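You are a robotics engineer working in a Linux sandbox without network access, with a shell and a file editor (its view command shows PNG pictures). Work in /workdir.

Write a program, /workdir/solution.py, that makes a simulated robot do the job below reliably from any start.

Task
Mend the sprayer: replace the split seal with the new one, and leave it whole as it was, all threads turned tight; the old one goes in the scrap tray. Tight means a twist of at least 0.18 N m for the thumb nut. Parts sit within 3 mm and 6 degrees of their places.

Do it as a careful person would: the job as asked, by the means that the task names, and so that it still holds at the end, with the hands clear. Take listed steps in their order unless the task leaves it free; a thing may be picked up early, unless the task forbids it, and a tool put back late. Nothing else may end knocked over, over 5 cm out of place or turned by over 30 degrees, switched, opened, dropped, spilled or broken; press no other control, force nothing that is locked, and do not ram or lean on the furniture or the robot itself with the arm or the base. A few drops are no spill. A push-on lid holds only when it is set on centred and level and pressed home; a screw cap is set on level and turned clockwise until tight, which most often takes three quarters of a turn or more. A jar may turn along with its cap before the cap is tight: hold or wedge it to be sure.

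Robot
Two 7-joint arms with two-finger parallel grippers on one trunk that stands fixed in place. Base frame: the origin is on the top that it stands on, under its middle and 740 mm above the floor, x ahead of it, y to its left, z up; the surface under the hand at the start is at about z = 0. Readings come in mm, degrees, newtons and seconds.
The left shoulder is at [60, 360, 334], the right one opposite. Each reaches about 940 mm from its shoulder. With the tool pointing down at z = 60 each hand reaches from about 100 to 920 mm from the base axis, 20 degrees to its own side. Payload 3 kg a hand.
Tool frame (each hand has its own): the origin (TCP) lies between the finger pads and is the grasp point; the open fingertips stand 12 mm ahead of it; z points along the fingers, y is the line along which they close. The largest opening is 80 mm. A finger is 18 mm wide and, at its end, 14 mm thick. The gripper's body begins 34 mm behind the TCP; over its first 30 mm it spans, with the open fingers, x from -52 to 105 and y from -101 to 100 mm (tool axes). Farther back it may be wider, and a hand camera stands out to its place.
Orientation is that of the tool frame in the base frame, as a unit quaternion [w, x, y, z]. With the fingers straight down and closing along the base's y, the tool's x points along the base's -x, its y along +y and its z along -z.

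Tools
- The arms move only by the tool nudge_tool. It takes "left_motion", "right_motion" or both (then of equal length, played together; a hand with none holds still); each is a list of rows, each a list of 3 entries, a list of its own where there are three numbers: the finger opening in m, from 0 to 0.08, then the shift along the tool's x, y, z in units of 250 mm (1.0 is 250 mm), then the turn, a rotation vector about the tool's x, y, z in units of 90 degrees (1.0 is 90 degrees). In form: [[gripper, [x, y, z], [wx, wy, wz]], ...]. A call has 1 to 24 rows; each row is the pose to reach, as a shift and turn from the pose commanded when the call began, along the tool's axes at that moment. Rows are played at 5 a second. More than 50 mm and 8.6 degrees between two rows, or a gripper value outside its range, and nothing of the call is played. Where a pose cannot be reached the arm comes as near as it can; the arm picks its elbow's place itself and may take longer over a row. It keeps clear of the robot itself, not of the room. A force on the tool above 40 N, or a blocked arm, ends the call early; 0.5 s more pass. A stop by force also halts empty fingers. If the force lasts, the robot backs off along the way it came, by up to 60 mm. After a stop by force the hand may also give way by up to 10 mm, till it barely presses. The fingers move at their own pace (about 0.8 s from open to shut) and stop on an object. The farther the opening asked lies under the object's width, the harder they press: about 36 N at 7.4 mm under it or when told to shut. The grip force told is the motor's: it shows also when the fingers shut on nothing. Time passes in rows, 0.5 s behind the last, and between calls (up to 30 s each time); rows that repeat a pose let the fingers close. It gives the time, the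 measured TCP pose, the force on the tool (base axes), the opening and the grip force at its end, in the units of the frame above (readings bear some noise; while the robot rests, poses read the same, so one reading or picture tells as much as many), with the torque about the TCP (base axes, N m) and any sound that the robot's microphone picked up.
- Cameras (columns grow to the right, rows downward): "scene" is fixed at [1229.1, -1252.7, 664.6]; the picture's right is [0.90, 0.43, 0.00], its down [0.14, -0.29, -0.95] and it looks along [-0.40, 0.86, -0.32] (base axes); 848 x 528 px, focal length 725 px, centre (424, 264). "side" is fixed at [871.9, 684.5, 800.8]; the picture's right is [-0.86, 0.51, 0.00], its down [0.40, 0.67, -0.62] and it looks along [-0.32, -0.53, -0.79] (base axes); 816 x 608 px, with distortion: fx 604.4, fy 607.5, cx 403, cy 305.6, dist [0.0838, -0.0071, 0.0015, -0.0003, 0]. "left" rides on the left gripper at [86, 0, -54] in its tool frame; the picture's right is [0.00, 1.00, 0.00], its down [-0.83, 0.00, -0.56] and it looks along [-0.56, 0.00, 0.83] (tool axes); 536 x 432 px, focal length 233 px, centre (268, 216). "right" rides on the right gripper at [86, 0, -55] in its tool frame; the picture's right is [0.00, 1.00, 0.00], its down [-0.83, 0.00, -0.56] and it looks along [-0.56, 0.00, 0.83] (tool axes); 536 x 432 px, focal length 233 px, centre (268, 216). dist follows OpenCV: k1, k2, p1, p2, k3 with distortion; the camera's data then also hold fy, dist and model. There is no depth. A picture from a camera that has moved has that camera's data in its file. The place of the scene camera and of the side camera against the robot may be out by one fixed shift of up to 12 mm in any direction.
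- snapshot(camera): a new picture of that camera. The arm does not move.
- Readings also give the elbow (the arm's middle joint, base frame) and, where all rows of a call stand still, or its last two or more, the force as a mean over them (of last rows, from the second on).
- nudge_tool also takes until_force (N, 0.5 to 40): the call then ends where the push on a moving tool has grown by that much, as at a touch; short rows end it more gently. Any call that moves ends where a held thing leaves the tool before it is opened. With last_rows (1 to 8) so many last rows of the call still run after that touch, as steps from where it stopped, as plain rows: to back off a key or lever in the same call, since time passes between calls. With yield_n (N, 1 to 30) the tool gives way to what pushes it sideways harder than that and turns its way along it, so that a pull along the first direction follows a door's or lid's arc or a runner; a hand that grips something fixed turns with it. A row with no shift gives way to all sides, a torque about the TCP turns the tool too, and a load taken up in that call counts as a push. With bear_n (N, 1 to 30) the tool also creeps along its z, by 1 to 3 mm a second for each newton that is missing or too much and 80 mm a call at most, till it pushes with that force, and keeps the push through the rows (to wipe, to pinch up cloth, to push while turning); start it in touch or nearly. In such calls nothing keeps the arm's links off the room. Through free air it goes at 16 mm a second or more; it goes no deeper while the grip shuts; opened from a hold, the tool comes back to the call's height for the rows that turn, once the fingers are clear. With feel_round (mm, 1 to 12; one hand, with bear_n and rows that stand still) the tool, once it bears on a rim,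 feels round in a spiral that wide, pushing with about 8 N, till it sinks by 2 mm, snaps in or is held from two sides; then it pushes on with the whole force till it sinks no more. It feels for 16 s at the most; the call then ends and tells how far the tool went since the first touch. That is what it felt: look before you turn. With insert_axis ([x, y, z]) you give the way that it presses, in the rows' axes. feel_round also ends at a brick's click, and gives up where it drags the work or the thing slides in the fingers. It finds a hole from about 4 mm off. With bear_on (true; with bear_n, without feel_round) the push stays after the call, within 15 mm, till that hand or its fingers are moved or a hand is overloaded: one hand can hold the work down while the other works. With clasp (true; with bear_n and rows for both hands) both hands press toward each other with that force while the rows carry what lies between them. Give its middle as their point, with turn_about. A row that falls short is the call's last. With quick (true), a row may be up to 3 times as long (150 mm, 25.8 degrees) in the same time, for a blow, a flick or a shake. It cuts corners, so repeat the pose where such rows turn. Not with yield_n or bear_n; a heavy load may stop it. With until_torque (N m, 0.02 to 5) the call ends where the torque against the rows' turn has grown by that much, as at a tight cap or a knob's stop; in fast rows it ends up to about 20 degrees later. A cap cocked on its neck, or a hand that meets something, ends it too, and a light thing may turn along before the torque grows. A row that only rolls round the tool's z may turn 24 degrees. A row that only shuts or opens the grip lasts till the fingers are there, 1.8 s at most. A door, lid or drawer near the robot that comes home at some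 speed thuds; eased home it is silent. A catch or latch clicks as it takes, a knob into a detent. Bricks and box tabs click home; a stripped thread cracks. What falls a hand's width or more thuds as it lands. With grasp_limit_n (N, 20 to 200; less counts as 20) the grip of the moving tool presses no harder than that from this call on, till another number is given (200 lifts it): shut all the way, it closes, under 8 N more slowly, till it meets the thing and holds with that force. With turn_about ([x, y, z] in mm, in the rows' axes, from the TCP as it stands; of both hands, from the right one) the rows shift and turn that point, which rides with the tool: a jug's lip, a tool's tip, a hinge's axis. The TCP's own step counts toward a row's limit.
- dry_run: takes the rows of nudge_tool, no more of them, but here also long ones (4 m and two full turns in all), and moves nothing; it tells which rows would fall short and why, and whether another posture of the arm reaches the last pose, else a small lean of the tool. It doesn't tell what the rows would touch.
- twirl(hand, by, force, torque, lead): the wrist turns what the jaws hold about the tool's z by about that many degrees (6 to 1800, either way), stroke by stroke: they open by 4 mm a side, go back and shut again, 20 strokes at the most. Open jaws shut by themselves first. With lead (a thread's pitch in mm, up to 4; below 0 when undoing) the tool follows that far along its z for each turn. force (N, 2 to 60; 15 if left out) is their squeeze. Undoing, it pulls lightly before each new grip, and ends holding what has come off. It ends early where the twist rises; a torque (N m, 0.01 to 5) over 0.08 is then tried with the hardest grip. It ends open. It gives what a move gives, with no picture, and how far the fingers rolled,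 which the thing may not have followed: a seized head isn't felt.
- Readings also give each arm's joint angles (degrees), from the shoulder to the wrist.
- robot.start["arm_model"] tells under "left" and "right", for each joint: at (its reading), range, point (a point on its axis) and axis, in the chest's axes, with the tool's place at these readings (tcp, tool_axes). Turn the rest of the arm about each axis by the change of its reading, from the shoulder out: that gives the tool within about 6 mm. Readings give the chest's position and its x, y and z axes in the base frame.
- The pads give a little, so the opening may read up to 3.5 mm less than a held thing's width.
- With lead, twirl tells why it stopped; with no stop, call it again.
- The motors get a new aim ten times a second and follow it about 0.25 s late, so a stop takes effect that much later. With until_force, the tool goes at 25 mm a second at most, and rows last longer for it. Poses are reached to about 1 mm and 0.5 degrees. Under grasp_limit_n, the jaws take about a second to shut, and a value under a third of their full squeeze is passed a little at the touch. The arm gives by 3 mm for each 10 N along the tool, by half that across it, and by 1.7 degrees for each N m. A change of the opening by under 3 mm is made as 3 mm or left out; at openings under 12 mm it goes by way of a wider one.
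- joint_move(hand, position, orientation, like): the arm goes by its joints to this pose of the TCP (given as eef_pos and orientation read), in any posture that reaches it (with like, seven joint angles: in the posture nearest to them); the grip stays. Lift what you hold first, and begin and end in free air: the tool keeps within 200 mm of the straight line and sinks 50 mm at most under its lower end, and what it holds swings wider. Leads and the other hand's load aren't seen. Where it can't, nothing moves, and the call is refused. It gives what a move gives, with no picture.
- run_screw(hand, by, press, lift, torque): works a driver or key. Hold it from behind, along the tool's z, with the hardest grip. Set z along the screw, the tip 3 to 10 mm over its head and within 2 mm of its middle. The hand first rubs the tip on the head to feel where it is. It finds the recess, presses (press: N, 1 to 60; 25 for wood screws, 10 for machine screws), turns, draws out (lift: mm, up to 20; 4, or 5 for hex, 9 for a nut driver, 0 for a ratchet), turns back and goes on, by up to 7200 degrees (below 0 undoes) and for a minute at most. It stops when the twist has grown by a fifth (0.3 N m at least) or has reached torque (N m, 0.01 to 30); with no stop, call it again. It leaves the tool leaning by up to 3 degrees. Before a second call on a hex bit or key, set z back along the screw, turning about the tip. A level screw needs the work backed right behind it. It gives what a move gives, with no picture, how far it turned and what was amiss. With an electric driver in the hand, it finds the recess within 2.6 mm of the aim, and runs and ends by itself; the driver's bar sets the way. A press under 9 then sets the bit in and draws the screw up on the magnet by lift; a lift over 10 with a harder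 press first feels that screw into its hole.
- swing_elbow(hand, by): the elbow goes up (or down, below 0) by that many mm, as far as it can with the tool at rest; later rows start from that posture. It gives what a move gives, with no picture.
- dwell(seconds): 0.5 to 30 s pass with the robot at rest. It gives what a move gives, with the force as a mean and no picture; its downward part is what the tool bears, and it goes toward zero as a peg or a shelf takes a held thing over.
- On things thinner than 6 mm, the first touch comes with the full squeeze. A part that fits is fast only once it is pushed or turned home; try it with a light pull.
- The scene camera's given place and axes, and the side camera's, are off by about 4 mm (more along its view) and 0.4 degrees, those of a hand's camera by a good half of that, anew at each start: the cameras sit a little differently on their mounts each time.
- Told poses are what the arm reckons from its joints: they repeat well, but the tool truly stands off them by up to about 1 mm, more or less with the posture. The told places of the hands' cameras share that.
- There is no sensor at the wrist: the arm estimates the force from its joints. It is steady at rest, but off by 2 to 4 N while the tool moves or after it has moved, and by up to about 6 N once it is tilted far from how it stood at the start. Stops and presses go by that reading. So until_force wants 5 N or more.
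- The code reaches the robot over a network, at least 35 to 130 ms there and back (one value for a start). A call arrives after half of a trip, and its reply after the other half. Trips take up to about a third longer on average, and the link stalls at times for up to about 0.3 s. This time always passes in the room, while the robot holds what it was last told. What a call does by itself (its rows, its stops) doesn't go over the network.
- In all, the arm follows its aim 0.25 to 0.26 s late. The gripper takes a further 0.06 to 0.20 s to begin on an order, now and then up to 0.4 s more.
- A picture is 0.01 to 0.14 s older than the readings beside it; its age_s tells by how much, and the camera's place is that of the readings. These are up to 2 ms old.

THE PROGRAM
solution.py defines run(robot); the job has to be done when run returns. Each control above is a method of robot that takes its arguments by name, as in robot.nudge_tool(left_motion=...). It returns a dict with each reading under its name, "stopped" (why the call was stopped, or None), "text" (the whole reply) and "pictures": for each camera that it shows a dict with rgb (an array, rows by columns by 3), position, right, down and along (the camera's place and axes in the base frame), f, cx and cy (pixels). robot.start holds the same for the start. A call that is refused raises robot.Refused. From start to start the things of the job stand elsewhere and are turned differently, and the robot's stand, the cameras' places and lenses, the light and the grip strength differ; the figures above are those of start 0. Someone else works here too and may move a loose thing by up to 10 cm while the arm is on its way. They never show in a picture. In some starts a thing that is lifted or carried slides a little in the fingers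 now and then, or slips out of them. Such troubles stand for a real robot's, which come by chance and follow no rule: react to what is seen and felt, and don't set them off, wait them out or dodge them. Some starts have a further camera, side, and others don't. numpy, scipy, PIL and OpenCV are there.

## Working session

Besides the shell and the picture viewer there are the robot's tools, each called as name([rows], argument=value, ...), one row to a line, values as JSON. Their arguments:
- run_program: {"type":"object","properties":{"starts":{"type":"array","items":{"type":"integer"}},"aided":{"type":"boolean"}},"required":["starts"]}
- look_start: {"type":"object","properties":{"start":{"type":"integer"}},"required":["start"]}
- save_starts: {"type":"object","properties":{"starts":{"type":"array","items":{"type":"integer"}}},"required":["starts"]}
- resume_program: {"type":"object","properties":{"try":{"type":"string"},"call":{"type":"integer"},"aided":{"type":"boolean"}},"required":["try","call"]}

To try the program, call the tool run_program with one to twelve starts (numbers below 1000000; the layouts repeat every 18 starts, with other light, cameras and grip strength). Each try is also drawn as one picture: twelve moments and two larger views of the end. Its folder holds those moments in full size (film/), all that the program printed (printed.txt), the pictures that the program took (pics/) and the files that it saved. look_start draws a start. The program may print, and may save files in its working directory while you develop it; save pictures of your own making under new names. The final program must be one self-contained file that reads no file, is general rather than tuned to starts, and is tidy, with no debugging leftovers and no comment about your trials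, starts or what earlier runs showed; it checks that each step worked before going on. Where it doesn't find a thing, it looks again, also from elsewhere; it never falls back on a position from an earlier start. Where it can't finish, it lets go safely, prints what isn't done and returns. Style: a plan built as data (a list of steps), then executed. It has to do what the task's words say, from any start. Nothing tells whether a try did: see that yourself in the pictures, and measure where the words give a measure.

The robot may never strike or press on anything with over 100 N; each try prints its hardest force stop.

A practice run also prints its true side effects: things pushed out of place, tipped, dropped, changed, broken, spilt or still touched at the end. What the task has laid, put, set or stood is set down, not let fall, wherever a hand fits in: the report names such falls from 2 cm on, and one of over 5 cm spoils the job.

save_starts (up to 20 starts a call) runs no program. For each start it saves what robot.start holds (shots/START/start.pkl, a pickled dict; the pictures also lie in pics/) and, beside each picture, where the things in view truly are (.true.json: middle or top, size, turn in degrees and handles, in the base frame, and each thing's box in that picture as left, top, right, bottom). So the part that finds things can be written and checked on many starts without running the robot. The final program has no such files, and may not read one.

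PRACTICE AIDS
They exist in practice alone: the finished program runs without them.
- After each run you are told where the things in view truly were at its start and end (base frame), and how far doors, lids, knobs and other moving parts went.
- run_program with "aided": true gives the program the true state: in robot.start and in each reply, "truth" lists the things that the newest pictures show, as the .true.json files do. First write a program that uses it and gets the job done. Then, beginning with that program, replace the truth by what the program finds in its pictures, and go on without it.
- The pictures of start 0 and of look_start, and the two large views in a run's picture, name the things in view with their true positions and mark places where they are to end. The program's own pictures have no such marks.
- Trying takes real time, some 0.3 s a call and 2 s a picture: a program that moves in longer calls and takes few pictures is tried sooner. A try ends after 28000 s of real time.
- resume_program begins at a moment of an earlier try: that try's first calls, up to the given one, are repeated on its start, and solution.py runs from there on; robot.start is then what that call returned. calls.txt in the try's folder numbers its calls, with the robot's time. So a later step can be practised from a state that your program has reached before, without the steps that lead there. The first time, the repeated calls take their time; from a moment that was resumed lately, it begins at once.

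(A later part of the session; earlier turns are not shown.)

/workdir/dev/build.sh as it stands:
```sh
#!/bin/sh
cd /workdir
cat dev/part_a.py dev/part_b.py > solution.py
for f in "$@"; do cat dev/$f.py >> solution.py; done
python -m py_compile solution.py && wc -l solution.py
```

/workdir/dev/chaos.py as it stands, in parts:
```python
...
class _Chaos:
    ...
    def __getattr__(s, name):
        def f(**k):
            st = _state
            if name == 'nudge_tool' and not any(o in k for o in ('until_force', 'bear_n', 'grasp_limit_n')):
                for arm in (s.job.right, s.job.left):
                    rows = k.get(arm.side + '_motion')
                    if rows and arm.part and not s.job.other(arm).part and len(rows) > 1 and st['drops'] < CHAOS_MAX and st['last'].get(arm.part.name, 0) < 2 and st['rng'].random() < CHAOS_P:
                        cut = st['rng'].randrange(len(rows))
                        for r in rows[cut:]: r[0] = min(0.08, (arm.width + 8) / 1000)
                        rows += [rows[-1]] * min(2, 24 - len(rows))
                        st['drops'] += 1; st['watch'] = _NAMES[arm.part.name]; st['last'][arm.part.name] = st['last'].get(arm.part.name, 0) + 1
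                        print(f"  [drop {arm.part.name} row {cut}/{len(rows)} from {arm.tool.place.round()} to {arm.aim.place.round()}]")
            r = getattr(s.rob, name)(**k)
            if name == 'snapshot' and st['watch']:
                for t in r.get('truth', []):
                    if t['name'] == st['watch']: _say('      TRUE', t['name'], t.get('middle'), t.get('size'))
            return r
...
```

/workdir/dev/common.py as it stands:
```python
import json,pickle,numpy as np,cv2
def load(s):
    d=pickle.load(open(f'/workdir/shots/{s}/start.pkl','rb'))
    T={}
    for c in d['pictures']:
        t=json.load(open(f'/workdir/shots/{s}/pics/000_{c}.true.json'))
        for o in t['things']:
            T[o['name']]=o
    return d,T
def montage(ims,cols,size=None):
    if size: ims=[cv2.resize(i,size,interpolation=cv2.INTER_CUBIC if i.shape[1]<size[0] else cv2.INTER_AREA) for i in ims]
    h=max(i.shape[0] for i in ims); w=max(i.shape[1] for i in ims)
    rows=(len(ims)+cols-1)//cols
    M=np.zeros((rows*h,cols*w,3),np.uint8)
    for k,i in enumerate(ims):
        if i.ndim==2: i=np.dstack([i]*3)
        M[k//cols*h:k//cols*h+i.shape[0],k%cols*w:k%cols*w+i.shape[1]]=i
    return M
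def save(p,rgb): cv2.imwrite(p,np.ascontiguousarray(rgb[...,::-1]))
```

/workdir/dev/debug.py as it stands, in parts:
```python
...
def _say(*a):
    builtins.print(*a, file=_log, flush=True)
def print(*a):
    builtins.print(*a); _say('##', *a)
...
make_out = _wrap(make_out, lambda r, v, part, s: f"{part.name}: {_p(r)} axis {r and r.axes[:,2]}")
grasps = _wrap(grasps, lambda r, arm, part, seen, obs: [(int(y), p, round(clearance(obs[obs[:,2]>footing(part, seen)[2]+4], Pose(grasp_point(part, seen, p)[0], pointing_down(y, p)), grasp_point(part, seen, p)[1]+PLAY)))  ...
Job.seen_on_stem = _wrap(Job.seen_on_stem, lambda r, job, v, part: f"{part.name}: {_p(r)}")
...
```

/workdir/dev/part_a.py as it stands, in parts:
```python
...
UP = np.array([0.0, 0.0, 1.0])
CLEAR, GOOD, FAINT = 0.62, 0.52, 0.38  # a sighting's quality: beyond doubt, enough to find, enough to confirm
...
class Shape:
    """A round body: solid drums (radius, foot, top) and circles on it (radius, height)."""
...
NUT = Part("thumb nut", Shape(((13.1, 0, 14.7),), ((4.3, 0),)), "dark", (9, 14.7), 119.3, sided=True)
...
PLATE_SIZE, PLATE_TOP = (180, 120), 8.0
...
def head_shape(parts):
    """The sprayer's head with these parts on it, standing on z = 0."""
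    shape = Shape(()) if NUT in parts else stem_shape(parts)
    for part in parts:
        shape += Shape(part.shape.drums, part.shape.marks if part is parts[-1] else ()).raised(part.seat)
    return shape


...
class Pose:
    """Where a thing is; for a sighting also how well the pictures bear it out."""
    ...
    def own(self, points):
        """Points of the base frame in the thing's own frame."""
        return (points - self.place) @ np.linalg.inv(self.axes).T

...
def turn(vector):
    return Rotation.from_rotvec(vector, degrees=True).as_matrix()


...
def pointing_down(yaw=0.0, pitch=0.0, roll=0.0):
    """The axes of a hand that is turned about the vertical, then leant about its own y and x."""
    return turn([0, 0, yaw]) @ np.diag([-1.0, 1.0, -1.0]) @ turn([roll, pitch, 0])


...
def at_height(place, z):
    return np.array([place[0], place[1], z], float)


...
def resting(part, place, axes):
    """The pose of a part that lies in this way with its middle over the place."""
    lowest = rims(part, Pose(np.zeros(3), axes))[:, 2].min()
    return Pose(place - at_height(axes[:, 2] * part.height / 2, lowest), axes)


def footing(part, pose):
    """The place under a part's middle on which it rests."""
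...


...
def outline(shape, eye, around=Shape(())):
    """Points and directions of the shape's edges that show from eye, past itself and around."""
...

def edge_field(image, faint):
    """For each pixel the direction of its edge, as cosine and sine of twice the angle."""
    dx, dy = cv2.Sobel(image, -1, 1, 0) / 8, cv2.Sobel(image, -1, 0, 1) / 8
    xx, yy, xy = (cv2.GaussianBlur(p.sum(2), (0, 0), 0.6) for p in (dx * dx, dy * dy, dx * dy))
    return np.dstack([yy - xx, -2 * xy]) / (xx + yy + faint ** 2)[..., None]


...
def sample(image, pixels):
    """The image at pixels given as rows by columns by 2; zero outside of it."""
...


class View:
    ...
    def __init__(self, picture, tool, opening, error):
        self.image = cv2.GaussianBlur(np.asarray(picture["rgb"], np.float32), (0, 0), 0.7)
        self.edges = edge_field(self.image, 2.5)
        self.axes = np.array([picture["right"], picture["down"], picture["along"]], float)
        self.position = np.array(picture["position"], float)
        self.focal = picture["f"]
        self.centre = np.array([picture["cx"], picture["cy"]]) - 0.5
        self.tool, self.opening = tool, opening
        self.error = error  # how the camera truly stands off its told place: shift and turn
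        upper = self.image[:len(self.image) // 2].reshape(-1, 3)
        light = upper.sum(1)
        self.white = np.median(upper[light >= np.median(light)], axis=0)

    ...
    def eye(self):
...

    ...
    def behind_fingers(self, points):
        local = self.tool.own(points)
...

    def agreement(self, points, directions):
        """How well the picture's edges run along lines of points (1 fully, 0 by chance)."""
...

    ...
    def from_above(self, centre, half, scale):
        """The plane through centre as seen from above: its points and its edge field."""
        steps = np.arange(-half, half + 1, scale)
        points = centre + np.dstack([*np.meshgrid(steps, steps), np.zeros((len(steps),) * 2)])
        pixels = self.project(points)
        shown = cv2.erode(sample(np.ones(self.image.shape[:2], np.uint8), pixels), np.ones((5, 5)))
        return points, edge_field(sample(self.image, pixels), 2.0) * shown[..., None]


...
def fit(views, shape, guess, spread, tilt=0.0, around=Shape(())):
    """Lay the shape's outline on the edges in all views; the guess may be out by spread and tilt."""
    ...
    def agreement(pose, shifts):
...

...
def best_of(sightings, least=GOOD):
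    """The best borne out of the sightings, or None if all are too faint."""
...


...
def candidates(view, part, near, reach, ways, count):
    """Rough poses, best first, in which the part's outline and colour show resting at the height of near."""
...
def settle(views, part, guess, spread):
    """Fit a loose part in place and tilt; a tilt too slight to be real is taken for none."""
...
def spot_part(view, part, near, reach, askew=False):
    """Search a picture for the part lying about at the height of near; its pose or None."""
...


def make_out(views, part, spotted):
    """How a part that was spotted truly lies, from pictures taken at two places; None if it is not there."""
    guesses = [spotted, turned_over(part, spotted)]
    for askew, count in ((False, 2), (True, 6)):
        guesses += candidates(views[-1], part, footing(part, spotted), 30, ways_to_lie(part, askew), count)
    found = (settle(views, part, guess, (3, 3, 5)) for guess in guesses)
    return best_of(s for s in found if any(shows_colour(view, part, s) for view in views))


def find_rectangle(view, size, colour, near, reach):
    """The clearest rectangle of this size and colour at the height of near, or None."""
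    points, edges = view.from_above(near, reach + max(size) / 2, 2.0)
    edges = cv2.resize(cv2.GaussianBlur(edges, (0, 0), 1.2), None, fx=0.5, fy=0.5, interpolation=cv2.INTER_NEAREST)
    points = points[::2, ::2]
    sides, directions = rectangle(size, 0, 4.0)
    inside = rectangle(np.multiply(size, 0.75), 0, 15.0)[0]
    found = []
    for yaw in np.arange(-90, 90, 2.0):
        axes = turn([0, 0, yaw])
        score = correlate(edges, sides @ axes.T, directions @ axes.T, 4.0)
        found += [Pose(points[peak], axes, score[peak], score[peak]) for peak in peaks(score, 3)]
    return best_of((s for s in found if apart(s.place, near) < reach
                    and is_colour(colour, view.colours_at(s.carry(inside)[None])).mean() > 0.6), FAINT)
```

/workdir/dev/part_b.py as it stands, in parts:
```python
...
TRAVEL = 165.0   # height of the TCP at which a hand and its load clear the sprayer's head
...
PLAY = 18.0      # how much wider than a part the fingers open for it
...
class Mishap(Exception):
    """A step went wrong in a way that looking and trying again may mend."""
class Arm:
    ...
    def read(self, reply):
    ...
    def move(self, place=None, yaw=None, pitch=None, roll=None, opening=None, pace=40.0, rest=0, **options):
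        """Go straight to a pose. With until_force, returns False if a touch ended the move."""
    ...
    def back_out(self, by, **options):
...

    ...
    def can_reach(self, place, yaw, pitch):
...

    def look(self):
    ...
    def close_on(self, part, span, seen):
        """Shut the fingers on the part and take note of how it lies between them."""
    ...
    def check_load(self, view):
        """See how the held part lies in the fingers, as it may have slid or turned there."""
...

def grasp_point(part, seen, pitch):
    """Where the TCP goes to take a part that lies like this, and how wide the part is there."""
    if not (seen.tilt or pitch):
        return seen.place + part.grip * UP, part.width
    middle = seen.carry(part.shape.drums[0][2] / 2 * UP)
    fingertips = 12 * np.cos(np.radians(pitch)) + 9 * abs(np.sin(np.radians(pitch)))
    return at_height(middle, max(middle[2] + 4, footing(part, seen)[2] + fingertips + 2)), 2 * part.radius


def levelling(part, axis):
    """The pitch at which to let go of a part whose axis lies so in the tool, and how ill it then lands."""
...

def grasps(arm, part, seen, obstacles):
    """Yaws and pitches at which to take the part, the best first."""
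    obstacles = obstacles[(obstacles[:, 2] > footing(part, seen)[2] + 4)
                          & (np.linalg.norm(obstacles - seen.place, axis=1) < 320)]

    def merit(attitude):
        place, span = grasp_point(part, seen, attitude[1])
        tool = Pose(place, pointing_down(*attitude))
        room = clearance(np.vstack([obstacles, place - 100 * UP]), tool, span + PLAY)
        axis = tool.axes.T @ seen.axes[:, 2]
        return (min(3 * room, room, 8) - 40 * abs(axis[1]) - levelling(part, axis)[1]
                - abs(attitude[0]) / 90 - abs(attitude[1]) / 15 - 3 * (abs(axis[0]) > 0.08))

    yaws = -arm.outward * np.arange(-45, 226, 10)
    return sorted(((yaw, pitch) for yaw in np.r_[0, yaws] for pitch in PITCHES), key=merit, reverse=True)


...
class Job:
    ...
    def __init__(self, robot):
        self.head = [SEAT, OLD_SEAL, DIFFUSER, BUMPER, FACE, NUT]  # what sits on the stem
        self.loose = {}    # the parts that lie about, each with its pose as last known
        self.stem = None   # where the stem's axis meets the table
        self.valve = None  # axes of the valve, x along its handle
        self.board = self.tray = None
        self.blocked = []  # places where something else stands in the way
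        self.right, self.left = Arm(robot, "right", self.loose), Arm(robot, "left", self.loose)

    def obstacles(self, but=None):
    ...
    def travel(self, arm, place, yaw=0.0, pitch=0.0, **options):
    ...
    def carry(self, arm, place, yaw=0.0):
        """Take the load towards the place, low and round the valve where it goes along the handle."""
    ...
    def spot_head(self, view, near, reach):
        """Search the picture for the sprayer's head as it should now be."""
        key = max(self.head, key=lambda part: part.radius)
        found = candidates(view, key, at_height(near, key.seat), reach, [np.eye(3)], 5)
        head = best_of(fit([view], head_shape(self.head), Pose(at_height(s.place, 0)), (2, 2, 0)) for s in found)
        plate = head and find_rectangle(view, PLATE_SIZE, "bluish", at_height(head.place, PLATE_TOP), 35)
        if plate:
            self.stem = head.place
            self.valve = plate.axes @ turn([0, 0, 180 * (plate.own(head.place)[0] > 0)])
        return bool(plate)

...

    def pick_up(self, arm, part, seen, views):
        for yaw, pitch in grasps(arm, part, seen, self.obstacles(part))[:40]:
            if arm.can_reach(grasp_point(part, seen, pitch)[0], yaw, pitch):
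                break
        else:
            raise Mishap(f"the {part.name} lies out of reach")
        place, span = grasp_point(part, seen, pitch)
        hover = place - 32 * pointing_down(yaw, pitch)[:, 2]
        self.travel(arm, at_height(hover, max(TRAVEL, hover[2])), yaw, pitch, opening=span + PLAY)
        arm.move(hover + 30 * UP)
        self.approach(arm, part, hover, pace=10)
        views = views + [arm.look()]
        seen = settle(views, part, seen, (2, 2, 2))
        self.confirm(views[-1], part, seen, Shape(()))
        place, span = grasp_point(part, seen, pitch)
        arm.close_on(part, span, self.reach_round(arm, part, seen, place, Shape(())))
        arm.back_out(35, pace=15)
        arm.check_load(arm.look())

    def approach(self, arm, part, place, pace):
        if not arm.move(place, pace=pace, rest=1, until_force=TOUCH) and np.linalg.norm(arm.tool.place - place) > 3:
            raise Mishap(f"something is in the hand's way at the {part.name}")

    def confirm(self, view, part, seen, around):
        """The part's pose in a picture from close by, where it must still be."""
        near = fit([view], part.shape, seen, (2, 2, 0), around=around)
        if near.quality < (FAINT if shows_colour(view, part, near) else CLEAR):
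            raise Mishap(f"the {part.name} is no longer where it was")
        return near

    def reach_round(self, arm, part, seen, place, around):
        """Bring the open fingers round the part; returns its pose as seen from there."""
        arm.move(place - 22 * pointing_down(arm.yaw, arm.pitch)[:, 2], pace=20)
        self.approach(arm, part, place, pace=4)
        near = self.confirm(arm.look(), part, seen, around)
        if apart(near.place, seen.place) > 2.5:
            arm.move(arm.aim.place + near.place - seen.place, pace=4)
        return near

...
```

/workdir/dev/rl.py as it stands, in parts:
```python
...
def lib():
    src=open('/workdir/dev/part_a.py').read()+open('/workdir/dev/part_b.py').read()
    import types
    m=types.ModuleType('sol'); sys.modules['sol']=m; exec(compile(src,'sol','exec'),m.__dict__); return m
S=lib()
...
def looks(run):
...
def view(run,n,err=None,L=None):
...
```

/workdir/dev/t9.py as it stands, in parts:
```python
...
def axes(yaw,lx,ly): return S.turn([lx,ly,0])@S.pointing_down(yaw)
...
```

View /workdir/out/a.png

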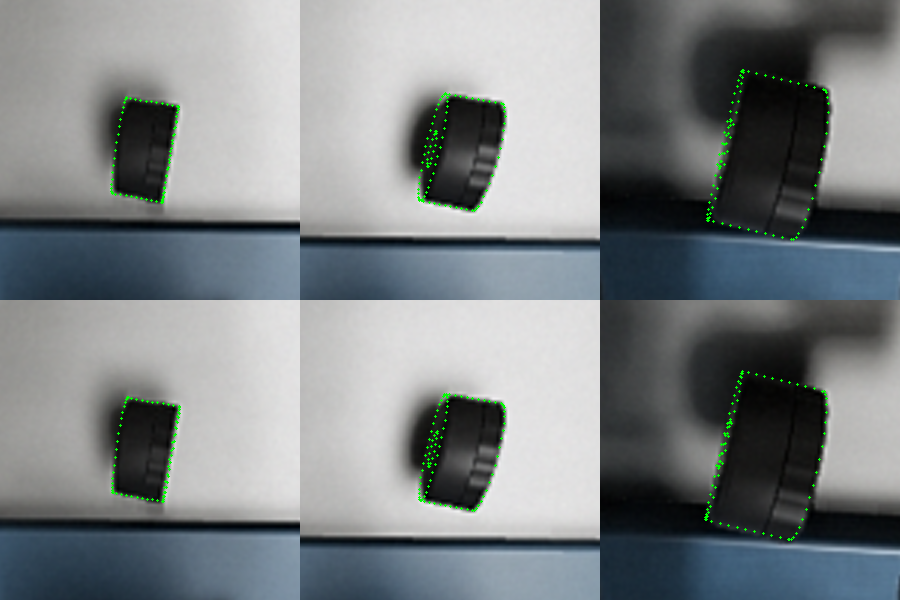

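```bash
cd /workdir/dev && cat > t13.py <<'E'
from rl import *
import re
def sharp(image):
    def g(im):
        dx, dy = cv2.Sobel(im, -1, 1, 0) / 8, cv2.Sobel(im, -1, 0, 1) / 8
        return np.sqrt((dx*dx+dy*dy).sum(2))
    fine,coarse=g(image),g(cv2.GaussianBlur(image,(0,0),2.0))
    w=np.clip(((fine+0.5)/(coarse+0.5)-1.15)/0.3,0,1)
    return cv2.dilate(w,np.ones((3,3)))
def both(vs,shape,pose):
    out=[]
    for k in (0,1):
        q=[];n=0
        for v in vs:
            P,D=S.outline(shape,pose.own(v.eye)); m=~v.behind_fingers(pose.carry(P)); P,D=P[m],D[m]
            e=v.edges
            if k: v.edges=e*sharp(v.image)[...,None]
            q.append(v.agreement(pose.carry(P)[None],(D@pose.axes.T))[0]); v.edges=e; n+=len(P)
        out.append(round(float(np.mean(q)),2))
    return out,n
run='022_start1'; L=looks(run)
vs=[view(run,n,None,L) for n in (23,24,25)]
true=S.settle(vs,S.NUT,S.resting(S.NUT,np.array([443,-26,0.]),S.turn([0,0,10])@S.turn([-90,0,0])),(3,3,5))
for w in (vs[:2],vs):
    print('true',both(w,S.NUT.shape,true))
    for p in ((443.5,-30.1,2.9),(440.7,-29.9,6.6),(439.7,-28.8,1.5)):
        print('false',both(w,S.NUT.shape,S.settle(w,S.NUT,S.Pose(np.array(p)),(1,1,1))))
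save('/workdir/out/a.png',montage([(255*sharp(v.image)*np.linalg.norm(v.edges,axis=2)).astype(np.uint8) for v in vs[1:]],2))
parts={p.radius:p for p in (S.NUT,S.FACE,S.BUMPER,S.DIFFUSER,S.NEW_SEAL)}
names={p.name:p for p in (S.NUT,S.FACE,S.BUMPER,S.DIFFUSER,S.NEW_SEAL,S.OLD_SEAL)}
for run in ('021_start30','021_start31','022_start2'):
    L=looks(run); res={}
    for l in open(f'/workdir/runs/{run}/log.txt'):
        m=re.match(r'\s+look (\d+)',l)
        if m: n=int(m[1])
        m=re.match(r'\s+make_out ([a-z ]+): \[(.*?)\] tilt 0 ',l)
        if m:
            r=both([view(run,n,None,L),view(run,n-1,None,L)],names[m[1]].shape,S.Pose(np.array(m[2].split(),float)))[0]
            res.setdefault(m[1],[]).append(r)
    print(run,res)
E
python t13.py
```

```text
true ([0.71, 0.7], 174)
false ([0.67, 0.36], 155)
false ([0.72, 0.34], 154)
false ([0.69, 0.28], 156)
true ([0.66, 0.65], 269)
false ([0.55, 0.28], 231)
false ([0.59, 0.28], 232)
false ([0.61, 0.18], 232)
021_start30 {'thumb nut': [[0.94, 0.93], [0.94, 0.94]], 'spray face': [[0.78, 0.78], [0.77, 0.77]], 'bumper': [[0.96, 0.96], [0.96, 0.96]], 'diffuser': [[0.93, 0.93], [0.9, 0.89]], 'new seal': [[0.96, 0.96]]}
021_start31 {'spray face': [[0.74, 0.74], [0.78, 0.76]], 'bumper': [[0.96, 0.96], [0.96, 0.96], [0.95, 0.95]], 'diffuser': [[0.92, 0.91], [0.91, 0.91]], 'new seal': [[0.95, 0.95]]}
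022_start2 {'thumb nut': [[0.94, 0.94], [0.9, 0.9]], 'spray face': [[0.71, 0.71], [0.64, 0.64], [0.61, 0.61], [0.65, 0.65]], 'bumper': [[0.96, 0.96], [0.96, 0.96], [0.96, 0.96], [0.92, 0.91], [0.95, 0.95]], 'diffuser': [[0.88, 0.87], [0.88, 0.88]], 'new seal': [[0.96, 0.96]]}
```

View /workdir/out/a.png

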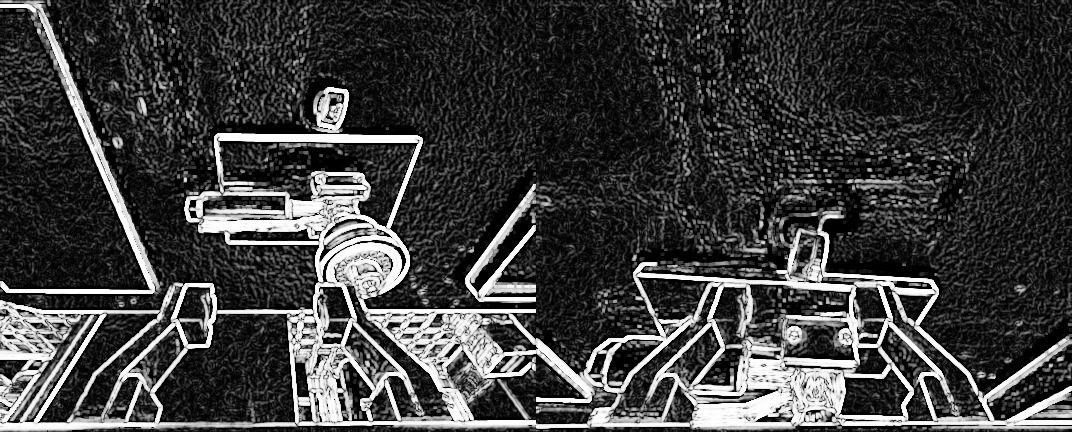

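```bash
cd /workdir/dev && python - <<'E'
def rep(s,a,b):
    assert s.count(a)==1,(s.count(a),a)
    return s.replace(a,b)
s=open('part_a.py').read()
s=rep(s,'''def edge_field(image, faint):
    """For each pixel the direction of its edge, as cosine and sine of twice the angle."""
    dx, dy = cv2.Sobel(image, -1, 1, 0) / 8, cv2.Sobel(image, -1, 0, 1) / 8
''','''def gradient(image):
    return cv2.Sobel(image, -1, 1, 0) / 8, cv2.Sobel(image, -1, 0, 1) / 8


def crispness(image):
    """For each pixel 1 at the edge of a thing, down to 0 at a soft one such as a shadow's."""
    fine, coarse = (np.linalg.norm(np.dstack(gradient(i)), axis=2) + 0.5
                    for i in (image, cv2.GaussianBlur(image, (0, 0), 2.0)))
    return cv2.dilate(np.clip((fine / coarse - 1.15) / 0.3, 0, 1), np.ones((3, 3)))


def edge_field(image, faint):
    """For each pixel the direction of its edge, as cosine and sine of twice the angle."""
    dx, dy = gradient(image)
''')
s=rep(s,'''        self.edges = edge_field(self.image, 2.5)
''','''        self.crispness = np.pad(crispness(self.image)[2:-2, 2:-2], 2)
        self.edges = edge_field(self.image, 2.5) * self.crispness[..., None]
''')
s=rep(s,'''        shown = cv2.erode(sample(np.ones(self.image.shape[:2], np.uint8), pixels), np.ones((5, 5)))
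        return points, edge_field(sample(self.image, pixels), 2.0) * shown[..., None]
''','''        return points, edge_field(sample(self.image, pixels), 2.0) * sample(self.crispness, pixels)[..., None]
''')
open('part_a.py','w').write(s)
E
cat > t14.py <<'E'
from rl import *
import re
def P(s): return None if s is None else f"{s.place} ax {s.axes[:,2]} q {s.quality:.2f} e {s.evidence:.0f}"
run='022_start1'; L=looks(run)
vs=[view(run,n,None,L) for n in (21,22,23,24,25)]
for a,b in ((0,1),(2,3)):
    for askew in (False,True):
        s=S.spot_part(vs[a],S.NUT,np.array([441,-30,4.]),150,askew); print(askew,P(s), '|', s and P(S.make_out([vs[a],vs[b]],S.NUT,s)))
# old logs: quality then and now
parts={p.radius:p for p in (S.NUT,S.FACE,S.BUMPER,S.DIFFUSER,S.NEW_SEAL)}
full=[S.SEAT,S.OLD_SEAL,S.DIFFUSER,S.BUMPER,S.FACE,S.NUT]
for k in range(18,30):
    run=f'016_start{k}'; L=looks(run); out=[]
    v=view(run,1,None,L)
    c=S.candidates(v,S.BUMPER,S.at_height(v.eye+[140,0,0],95),330,[np.eye(3)],5)
    h=S.best_of(S.fit([v],S.head_shape(full),S.Pose(S.at_height(s.place,0)),(2,2,0)) for s in c)
    pl=S.find_rectangle(v,S.PLATE_SIZE,'bluish',S.at_height(h.place,8),35)
    n0=min(n for n in L if L[n]['side']=='left'); v=view(run,n0,None,L)
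    tr=S.find_rectangle(v,S.TRAY_SIZE,'orange',S.at_height(v.eye+[140,0,0],28),260)
    v=view(run,n0-1,None,L); se=S.spot_part(v,S.NEW_SEAL,S.at_height(v.eye+[140,0,0],8),330)
    bo=S.find_rectangle(v,S.BOARD_SIZE,'white',S.at_height(se.place,8),220)
    d={}
    for l in open(f'/workdir/runs/{run}/log.txt'):
        m=re.match(r'\s+look (\d+)',l)
        if m: n=int(m[1])
        m=re.match(r'\s+fit (\w+) n1 r([\d.]+) \[.*?\] -> \[(.*?)\] tilt 0.0 q ([\d.]+)',l)
        if m and float(m[2]) in parts and float(m[4])>0.5 and n in L:
            v=view(run,n,None,L); q=S.fit([v],parts[float(m[2])].shape,S.Pose(np.array(m[3].split(),float)),(0.3,0.3,0)).quality
            d.setdefault(m[1],[]).append((round(q-float(m[4]),2),round(q,2),m[2]))
    print(k,*[f"{x.quality:.2f}" if x else None for x in (h,pl,tr,se,bo)],{a:min(b) for a,b in d.items()})
E
python t14.py | cut -c1-260
```

```text
False [550.49  -5.38   5.  ] ax [ 0.01 -0.13  0.99] q 0.57 e 15 | None
True [443.86 -17.8   18.02] ax [-0.17 -0.98 -0.03] q 0.85 e 44 | [444.56 -18.03  15.67] ax [-0.16 -0.99 -0.05] q 0.72 e 59
False None | None
True [444.1  -18.76  16.59] ax [-0.14 -0.99 -0.09] q 0.80 e 40 | [444.47 -18.69  15.29] ax [-0.14 -0.99 -0.09] q 0.71 e 58
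18 0.82 0.51 0.86 0.93 0.87 {'spot_part': (-0.2, 0.35, '21'), 'confirm': (-0.03, 0.58, '21')}
19 0.82 0.45 0.84 0.95 0.79 {'spot_part': (-0.24, 0.31, '22.5'), 'confirm': (-0.02, 0.58, '13.1'), 'check_load': (-0.2, 0.55, '29')}
20 0.78 0.51 0.83 0.95 0.84 {'spot_part': (-0.25, 0.33, '21'), 'confirm': (-0.03, 0.59, '22.5'), 'check_load': (-0.16, 0.63, '29')}
21 0.73 0.48 0.86 0.94 0.87 {'spot_part': (-0.36, 0.2, '22.5'), 'confirm': (-0.03, 0.55, '21'), 'check_load': (-0.25, 0.55, '29')}
22 0.78 0.55 0.86 0.95 0.66 {'spot_part': (-0.43, 0.18, '22.5'), 'confirm': (-0.03, 0.64, '22.5')}
23 0.83 0.47 0.82 0.94 0.85 {'spot_part': (-0.35, 0.21, '22.5'), 'confirm': (-0.02, 0.59, '21')}
24 0.78 0.54 0.78 0.94 0.64 {'spot_part': (-0.51, 0.12, '22.5'), 'confirm': (-0.05, 0.76, '29'), 'check_load': (0.0, 0.79, '18')}
25 0.81 0.51 0.79 0.95 0.73 {'spot_part': (-0.25, 0.5, '22.5'), 'confirm': (-0.03, 0.58, '22.5')}
26 0.80 0.54 0.83 0.94 0.76 {'spot_part': (-0.28, 0.46, '22.5'), 'confirm': (-0.03, 0.67, '13.1'), 'check_load': (-0.07, 0.81, '18')}
27 0.78 0.52 0.82 0.94 0.88 {'spot_part': (-0.2, 0.35, '21'), 'confirm': (-0.04, 0.56, '21'), 'check_load': (-0.03, 0.74, '18')}
28 0.79 0.51 0.80 0.94 0.70 {'spot_part': (-0.39, 0.2, '22.5'), 'confirm': (-0.03, 0.59, '21')}
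29 0.76 0.50 0.85 0.93 0.77 {'spot_part': (-0.2, 0.33, '21'), 'confirm': (-0.04, 0.76, '29'), 'check_load': (-0.11, 0.53, '13.1')}
```

```bash
cd /workdir/runs && grep -B9 'bumper is no longer' 022_start0/log.txt | grep -v TRUE | cut -c1-170; grep -B13 'drop bumper row 0/5' 022_start0/log.txt | grep -v TRUE | cut -c1-170;  awk '/drop spray face/{f=1} f' 022_start0/log.txt | grep -v 'look \|TRUE\|nudge' | head -12 | cut -c1-150
```

```text
 605.2 r nudge aim [496.9 124.8  52.7] [ -5 -25   0] err [-0.7  0.5 -0.2] w 76.5/0.0 F [-0.7 -1.5 -0.4] q [ 64 -16  88]  
      look 93 right tcp [496.2, 125.3, 52.5] att [-4.82, -24.98, -0.13] w 76.5 err [1.708, 1.632, 0.188, -0.109, 0.017, -0.241]
      fit confirm n1 r29 [509.4 123.6  24. ] -> [509.6 123.5  24. ] tilt 172 q 0.38 e 0
 606.3 r nudge aim [501.1 124.5  43.5] [ -5 -25   0] err [ 0.3 -0.2 -0.2] w 76.5/0.1 F [ 0.4 -0.3 -1.6] q [ 64 -16  88]  
 608.4 r nudge aim [510.4 123.7  23.6] [ -5 -25   0] err [-1.5  0.3  1.3] w 76.5/0.0 F [-1.4 -2.4 -0.3] q [ 63 -16  88]  row 7: the force on the tool changed by as much a
      look 94 right tcp [508.9, 124.0, 24.9] att [-4.82, -24.98, -0.13] w 76.5 err [1.708, 1.632, 0.188, -0.109, 0.017, -0.241]
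      fit confirm n1 r29 [509.4 123.6  24. ] -> [508.9 124.1  24. ] tilt 172 q 0.33 e -7
## take off the bumper: the bumper is no longer where it was
      can_reach (array([515.4, 124.9,  24.8]), np.int64(15), -25) True (0.0s)
 570.0 r nudge aim [502.3 121.4 165. ] [ 15 -25   0] err [ 0.1 -0.5 -0.1] w 76.5/0.0 F [-0.7 -1.3 -1.4] q [56 -9 60]  
 571.1 r nudge aim [502.3 121.4  83.8] [ 15 -25   0] err [ 0.1 -0.   0.8] w 76.5/0.0 F [-1.9 -1.  -2. ] q [ 58 -13  66]  
 573.1 r nudge aim [502.3 121.4  53.8] [ 15 -25   0] err [-0.3 -0.  -0.2] w 76.5/0.2 F [-0.6 -2.3 -1.1] q [ 60 -14  68]  
      look 87 right tcp [502.0, 121.4, 53.6] att [15.07, -24.94, -0.08] w 76.5 err [1.708, 1.632, 0.188, -0.109, 0.017, -0.241]
      fit confirm n1 r29 [513.6 125.2  26.5] -> [513.7 125.4  26.5] tilt 160 q 0.78 e 63
 574.2 r nudge aim [506.9 122.7  44.4] [ 15 -25   0] err [-0.1 -0.4  0.2] w 76.5/0.1 F [-0.9 -1.6 -2.1] q [ 59 -14  68]  
 576.3 r nudge aim [515.8 125.1  24.4] [ 15 -25   0] err [-0.5  0.3  2.2] w 76.5/0.7 F [-3.6 -2.6 -0.4] q [ 59 -14  68]  row 7: the force on the tool changed by as much a
      look 88 right tcp [515.3, 125.4, 26.6] att [15.07, -24.87, 0.49] w 76.5 err [1.708, 1.632, 0.188, -0.109, 0.017, -0.241]
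      fit confirm n1 r29 [513.6 125.2  26.5] -> [514.1 125.1  26.5] tilt 160 q 0.67 e 45
 577.6 r nudge aim [515.3 125.4  26.6] [ 15 -25   0] err [ 0.4 -0.1  0.3] w 55.2/16.9 F [-1.  -0.8  0. ] q [ 59 -14  68]  
##   [drop bumper row 0/5 from [516. 125.  27.] to [501. 122.  58.]]
##   [drop spray face row 0/5 from [573. 124. 165.] to [478. 127. 165.]]
## take off the spray face: the spray face slipped out of the fingers
      spot_part spray face near [477.9 127.3   4. ] askew False: None (0.6s)
      spot_part spray face near [477.9 127.3   4. ] askew True: [505.4 128.4  23.3] tilt 114 q 0.65 e 40 (14.7s)
      make_out spray face: None axis None (3.5s)
      spot_part spray face near [572.8 124.1  40. ] askew True: [600.   92.2  56.5] tilt 108 q 0.52 e 13 (2.4s)
      make_out spray face: None axis None (3.9s)
      spot_part spray face near [572.8 124.1 108. ] askew True: None (2.8s)
      spot_part spray face near [572.8 124.1 119.3] askew True: None (3.0s)
      spot_part spray face near [567.9 127.3   4. ] askew False: None (0.8s)
      spot_part spray face near [567.9 127.3   4. ] askew True: [543.  125.5  23.3] tilt 78 q 0.64 e 44 (16.4s)
      make_out spray face: None axis None (4.1s)
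```

```bash
cd /workdir/dev && python - <<'E'
def rep(s,a,b):
    assert s.count(a)==1,(s.count(a),a)
    return s.replace(a,b)
s=open('part_a.py').read()
s=rep(s,'''def find_rectangle(view, size, colour, near, reach):''','''def find_rectangle(view, size, colour, near, reach, least=FAINT):''')
s=rep(s,'''.mean() > 0.6), FAINT)''','''.mean() > 0.6), least)''')
s=rep(s,'''    """How a part that was spotted truly lies, from pictures taken at two places; None if it is not there."""''','''    """How a spotted part truly lies, from pictures taken at several places; None if it is not there."""''')
open('part_a.py','w').write(s)

s=open('part_b.py').read()
s=rep(s,'''at_height(head.place, PLATE_TOP), 35)''','''at_height(head.place, PLATE_TOP), 35, 0.3)''')
s=rep(s,'''def grasp_point(part, seen, pitch):''','''def bedded(part, seen, obstacles):
    """The sighting, lifted a little if it has sunk into the top that the part lies on."""
    foot = footing(part, seen)
    close = np.linalg.norm((obstacles - foot)[:, :2], axis=1) < part.radius + 25
    top = obstacles[close & (obstacles[:, 2] < foot[2] + 4), 2].max(initial=0)
    return replace(seen, place=seen.place + np.clip(top - foot[2], 0, 4) * UP)


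def grasp_point(part, seen, pitch):''')
s=rep(s,'''fingertips = 12 * np.cos(np.radians(pitch)) + 9 * abs(np.sin(np.radians(pitch)))''','''fingertips = 12 * np.cos(np.radians(pitch)) + 11 * abs(np.sin(np.radians(pitch)))''')
s=rep(s,'''def grasps(arm, part, seen, obstacles):
    """Yaws and pitches at which to take the part, the best first."""''','''def grasps(arm, part, seen, obstacles, failed):
    """Yaws and pitches at which to take the part, the best first."""''')
s=rep(s,'''        return (min(3 * room, room, 8) - 40 * abs(axis[1]) - levelling(part, axis)[1]
''','''        failures = sum(abs(attitude[0] - yaw) < 25 and attitude[1] == pitch for yaw, pitch in failed)
        return (min(3 * room, room, 8) - 40 * abs(axis[1]) - levelling(part, axis)[1] - 4 * failures
''')
s=rep(s,'''        self.blocked = []  # places where something else stands in the way
''','''        self.blocked = []  # places where something else stands in the way
        self.failed = []   # the grasps that were tried since one last held
''')
a=s.index('    def pick_up('); b=s.index('    def approach(')
s=s[:a]+'''    def pick_up(self, arm, part, seen, views):
        obstacles = self.obstacles(part)
        for _ in range(3):
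            planned = bedded(part, seen, obstacles)
            self.poise(arm, part, planned, obstacles)
            views = views + [arm.look()]
            seen = make_out(views, part, planned) or planned
            if abs(seen.axes[:, 2] @ planned.axes[:, 2]) > 0.93:
                break
        self.confirm(views[-1], part, seen, Shape(()))
        self.failed.append((arm.yaw, arm.pitch))
        seen = bedded(part, seen, obstacles)
        place, span = grasp_point(part, seen, arm.pitch)
        arm.close_on(part, span, self.reach_round(arm, part, seen, place, Shape(())))
        self.failed.clear()
        arm.back_out(35, pace=15)
        arm.check_load(arm.look())

    def poise(self, arm, part, seen, obstacles):
        """Choose a grasp, and bring the open hand in line for it a little short of the part."""
        for yaw, pitch in grasps(arm, part, seen, obstacles, self.failed)[:40]:
            place, span = grasp_point(part, seen, pitch)
            if arm.can_reach(place, yaw, pitch):
                short = place - 32 * pointing_down(yaw, pitch)[:, 2]
                self.travel(arm, at_height(short, max(TRAVEL, short[2])), yaw, pitch, opening=span + PLAY)
                arm.move(short + 30 * UP)
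                return self.approach(arm, part, short, pace=10)
        raise Mishap(f"the {part.name} lies out of reach")

'''+s[b:]
s=rep(s,'''        self.approach(arm, part, place, pace=4)
        near = self.confirm''','''        self.approach(arm, part, place, pace=3)
        near = self.confirm''')
open('part_b.py','w').write(s)
s=open('debug.py').read()
s=rep(s,"lambda r, arm, part, seen, obs: [","lambda r, arm, part, seen, obs, failed: [")
open('debug.py','w').write(s)
s=open('chaos.py').read()
s=rep(s,"_say('      TRUE', t['name'], t.get('middle'), t.get('size'))","_say('      TRUE', {k: v for k, v in t.items() if k not in ('box', 'size', 'handles')})")
open('chaos.py','w').write(s)
E
./build.sh debug chaos
```

```text
1346 solution.py
```

run_program(starts=[0,1,3,4], aided=true)

```text
start 0: the program ran to its end; ended at 954 s after 500 calls; force stops 0; side effects: none; picture: runs/024_start0/film.png
truly, at the start (base frame, mm): spray valve middle [572.0, 91.0, 63.0], turned 88.0 degrees; new seal middle [469.0, -197.0, 21.0], turned 88.0 degrees; brass diffuser middle [573.0, 125.0, 89.0], turned 88.0 degrees; rubber bumper middle [573.0, 125.0, 101.0], turned 88.0 degrees; spray face middle [573.0, 125.0, 110.0], turned 88.0 degrees; thumb nut middle [573.0, 125.0, 126.0], turned 88.0 degrees; split seal middle [573.0, 125.0, 80.0], turned 88.0 degrees; spray scrap top [589.0, 416.0, 4.0], turned 62.0 degrees; scrap tray middle [589.0, 416.0, 14.0], turned 62.0 degrees; white parts board middle [569.0, -199.0, 8.0], turned 88.0 degrees; sprayer leaflet middle [198.0, 62.0, 133.0], turned 97.0 degrees
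truly, at the end (base frame, mm): spray valve middle [572.0, 91.0, 63.0], turned 89.0 degrees; new seal middle [573.0, 125.0, 79.0], turned 64.0 degrees; brass diffuser middle [572.0, 125.0, 89.0], turned 34.0 degrees; rubber bumper middle [572.0, 124.0, 101.0], turned 87.0 degrees; spray face middle [572.0, 124.0, 110.0], turned -87.0 degrees; thumb nut middle [573.0, 125.0, 126.0], turned -62.0 degrees; split seal middle [587.0, 416.0, 9.0], turned 163.0 degrees; spray scrap top [589.0, 416.0, 4.0], turned 62.0 degrees; scrap tray middle [589.0, 416.0, 14.0], turned 62.0 degrees; white parts board middle [569.0, -199.0, 8.0], turned 88.0 degrees
  [drop thumb nut row 1/7 from [478. 127. 165.] to [497. -44.  70.]]
unscrew the thumb nut: the thumb nut slipped out of the fingers
  [drop thumb nut row 0/5 from [ 556. -150.  165.] to [ 561. -150.   58.]]
unscrew the thumb nut: the thumb nut slipped out of the fingers
  [drop spray face row 3/7 from [573. 124. 122.] to [573. 124. 151.]]
take off the spray face: the spray face slipped out of the fingers
  [drop spray face row 1/5 from [573. 124. 165.] to [478. 127. 165.]]
take off the spray face: the spray face slipped out of the fingers
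take off the spray face: something is in the hand's way at the spray face
take off the spray face: something is in the hand's way at the spray face
  [drop diffuser row 3/7 from [479. 127. 166.] to [498. -44.  70.]]
take off the diffuser: the diffuser slipped out of the fingers
  [drop split seal row 2/5 from [588. 418. 165.] to [588. 418.  57.]]
put the split seal in the scrap tray: the split seal slipped out of the fingers
  [drop new seal row 1/5 from [ 469. -197.   30.] to [ 469. -197.   65.]]
put on the new seal: the new seal slipped out of the fingers
Done: the sprayer has its new seal, the thumb nut is tight, the old seal is in the tray.

start 1: the program ran to its end; ended at 1542 s after 594 calls; force stops 0; side effects: spray seal split was dropped, not set down; picture: runs/024_start1/film.png
truly, at the start (base frame, mm): spray valve middle [528.0, -46.0, 63.0], turned 90.0 degrees; new seal middle [430.0, -336.0, 21.0], turned 90.0 degrees; brass diffuser middle [528.0, -13.0, 89.0], turned 90.0 degrees; rubber bumper middle [528.0, -13.0, 101.0], turned 90.0 degrees; spray face middle [528.0, -13.0, 110.0], turned 90.0 degrees; thumb nut middle [528.0, -13.0, 126.0], turned 90.0 degrees; split seal middle [528.0, -13.0, 80.0], turned 90.0 degrees; spray scrap top [588.0, 260.0, 4.0], turned 90.0 degrees; scrap tray middle [588.0, 260.0, 14.0], turned 90.0 degrees; white parts board middle [530.0, -337.0, 8.0], turned 90.0 degrees; sprayer leaflet middle [223.0, 22.0, 133.0], turned 88.0 degrees
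truly, at the end (base frame, mm): spray valve middle [527.0, -46.0, 63.0], turned 90.0 degrees; new seal middle [527.0, -12.0, 79.0], turned 84.0 degrees; brass diffuser middle [527.0, -13.0, 89.0], turned 89.0 degrees; rubber bumper middle [527.0, -13.0, 101.0], turned 137.0 degrees; spray face middle [527.0, -12.0, 110.0], turned 0.0 degrees; thumb nut middle [527.0, -12.0, 126.0], turned 71.0 degrees; split seal middle [587.0, 261.0, 9.0], turned 144.0 degrees; spray scrap top [588.0, 260.0, 4.0], turned 90.0 degrees; white parts board middle [531.0, -337.0, 8.0], turned 90.0 degrees; scrap tray middle [588.0, 260.0, 14.0], turned 90.0 degrees
  [drop thumb nut row 8/15 from [ 494. -251.   70.] to [ 513. -292.   70.]]
unscrew the thumb nut: the thumb nut slipped out of the fingers
  [drop spray face row 0/5 from [528. -13. 165.] to [433. -13. 165.]]
take off the spray face: the spray face slipped out of the fingers
  [drop bumper row 2/5 from [528. -14. 165.] to [433. -13. 165.]]
take off the bumper: the bumper slipped out of the fingers
  [drop bumper row 2/5 from [429. -12.  50.] to [429. -12. 165.]]
take off the bumper: the bumper slipped out of the fingers
take off the bumper: something is in the hand's way at the bumper
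  [drop split seal row 2/5 from [588. 262. 165.] to [587. 261.  57.]]
put the split seal in the scrap tray: the split seal slipped out of the fingers
  [drop split seal row 2/5 from [586. 270.  55.] to [587. 269. 165.]]
put the split seal in the scrap tray: the split seal slipped out of the fingers
  [drop new seal row 2/7 from [ 457. -183.   69.] to [432. -13. 165.]]
put on the new seal: the new seal slipped out of the fingers
put on the bumper: something is in the hand's way at the bumper
Done: the sprayer has its new seal, the thumb nut is tight, the old seal is in the tray.

start 3: the program ran to its end; ended at 882 s after 427 calls; force stops 0; side effects: none; picture: runs/024_start3/film.png
truly, at the start (base frame, mm): spray valve middle [534.0, -137.0, 63.0], turned 91.0 degrees; new seal middle [442.0, -429.0, 21.0], turned 91.0 degrees; brass diffuser middle [534.0, -104.0, 89.0], turned 91.0 degrees; rubber bumper middle [534.0, -104.0, 101.0], turned 91.0 degrees; spray face middle [534.0, -104.0, 110.0], turned 91.0 degrees; thumb nut middle [534.0, -104.0, 126.0], turned 91.0 degrees; split seal middle [534.0, -104.0, 80.0], turned 91.0 degrees; spray scrap top [510.0, 200.0, 4.0], turned 109.0 degrees; scrap tray middle [510.0, 200.0, 14.0], turned 109.0 degrees; white parts board middle [542.0, -428.0, 8.0], turned 91.0 degrees
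truly, at the end (base frame, mm): spray valve middle [534.0, -137.0, 63.0], turned 91.0 degrees; new seal middle [534.0, -103.0, 79.0], turned 90.0 degrees; brass diffuser middle [533.0, -104.0, 89.0], turned 90.0 degrees; rubber bumper middle [533.0, -104.0, 101.0], turned 90.0 degrees; spray face middle [533.0, -104.0, 110.0], turned 99.0 degrees; thumb nut middle [534.0, -104.0, 126.0], turned 48.0 degrees; split seal middle [508.0, 202.0, 9.0], turned 91.0 degrees; spray scrap top [510.0, 200.0, 4.0], turned 109.0 degrees; white parts board middle [542.0, -428.0, 8.0], turned 91.0 degrees; scrap tray middle [510.0, 200.0, 14.0], turned 109.0 degrees
  [drop spray face row 1/7 from [ 533. -104.  122.] to [ 533. -104.  152.]]
take off the spray face: the spray face slipped out of the fingers
  [drop spray face row 3/7 from [ 438. -104.  164.] to [ 463. -274.   70.]]
take off the spray face: the spray face slipped out of the fingers
  [drop diffuser row 0/10 from [ 534. -105.   98.] to [ 534. -105.  145.]]
take off the diffuser: the diffuser slipped out of the fingers
  [drop diffuser row 1/9 from [ 617. -474.   57.] to [ 464. -274.   70.]]
put on the diffuser: the diffuser slipped out of the fingers
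Done: the sprayer has its new seal, the thumb nut is tight, the old seal is in the tray.

start 4: the program ran to its end; ended at 993 s after 530 calls; force stops 0; side effects: none; picture: runs/024_start4/film.png
truly, at the start (base frame, mm): spray valve middle [539.0, 54.0, 63.0], turned 85.0 degrees; new seal middle [419.0, -228.0, 21.0], turned 85.0 degrees; brass diffuser middle [542.0, 87.0, 89.0], turned 85.0 degrees; rubber bumper middle [542.0, 87.0, 101.0], turned 85.0 degrees; spray face middle [542.0, 87.0, 110.0], turned 85.0 degrees; thumb nut middle [542.0, 87.0, 126.0], turned 85.0 degrees; split seal middle [542.0, 87.0, 80.0], turned 85.0 degrees; spray scrap top [585.0, 371.0, 4.0], turned 123.0 degrees; white parts board middle [519.0, -236.0, 8.0], turned 85.0 degrees; scrap tray middle [585.0, 371.0, 14.0], turned 123.0 degrees
truly, at the end (base frame, mm): spray valve middle [538.0, 54.0, 63.0], turned 86.0 degrees; new seal middle [540.0, 87.0, 79.0], turned 84.0 degrees; brass diffuser middle [541.0, 87.0, 89.0], turned 109.0 degrees; rubber bumper middle [541.0, 87.0, 101.0], turned 82.0 degrees; spray face middle [541.0, 87.0, 110.0], turned 81.0 degrees; thumb nut middle [541.0, 87.0, 126.0], turned 113.0 degrees; split seal middle [585.0, 369.0, 9.0], turned 85.0 degrees; spray scrap top [585.0, 371.0, 4.0], turned 123.0 degrees; scrap tray middle [585.0, 371.0, 14.0], turned 123.0 degrees; white parts board middle [519.0, -236.0, 8.0], turned 85.0 degrees
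  [drop spray face row 2/8 from [454. -76.  70.] to [ 498. -283.   70.]]
take off the spray face: the spray face slipped out of the fingers
  [drop diffuser row 2/7 from [447.  96. 164.] to [455. -76.  70.]]
take off the diffuser: the diffuser slipped out of the fingers
  [drop diffuser row 1/4 from [542.  86. 165.] to [567.  86. 165.]]
put on the diffuser: the diffuser slipped out of the fingers
  [drop bumper row 1/5 from [ 586. -292.   22.] to [ 586. -292.   57.]]
put on the bumper: the bumper slipped out of the fingers
  [drop bumper row 1/4 from [540.  87. 153.] to [540.  87. 144.]]
put on the bumper: the bumper slipped out of the fingers
put on the spray face: the spray face is no longer where it was
  [drop spray face row 5/8 from [ 485. -277.   63.] to [454. -75.  70.]]
put on the spray face: the spray face slipped out of the fingers
  [drop thumb nut row 19/24 from [ 506. -187.   57.] to [460. -89.  68.]]
screw the thumb nut tight: the thumb nut slipped out of the fingers
Done: the sprayer has its new seal, the thumb nut is tight, the old seal is in the tray.
```

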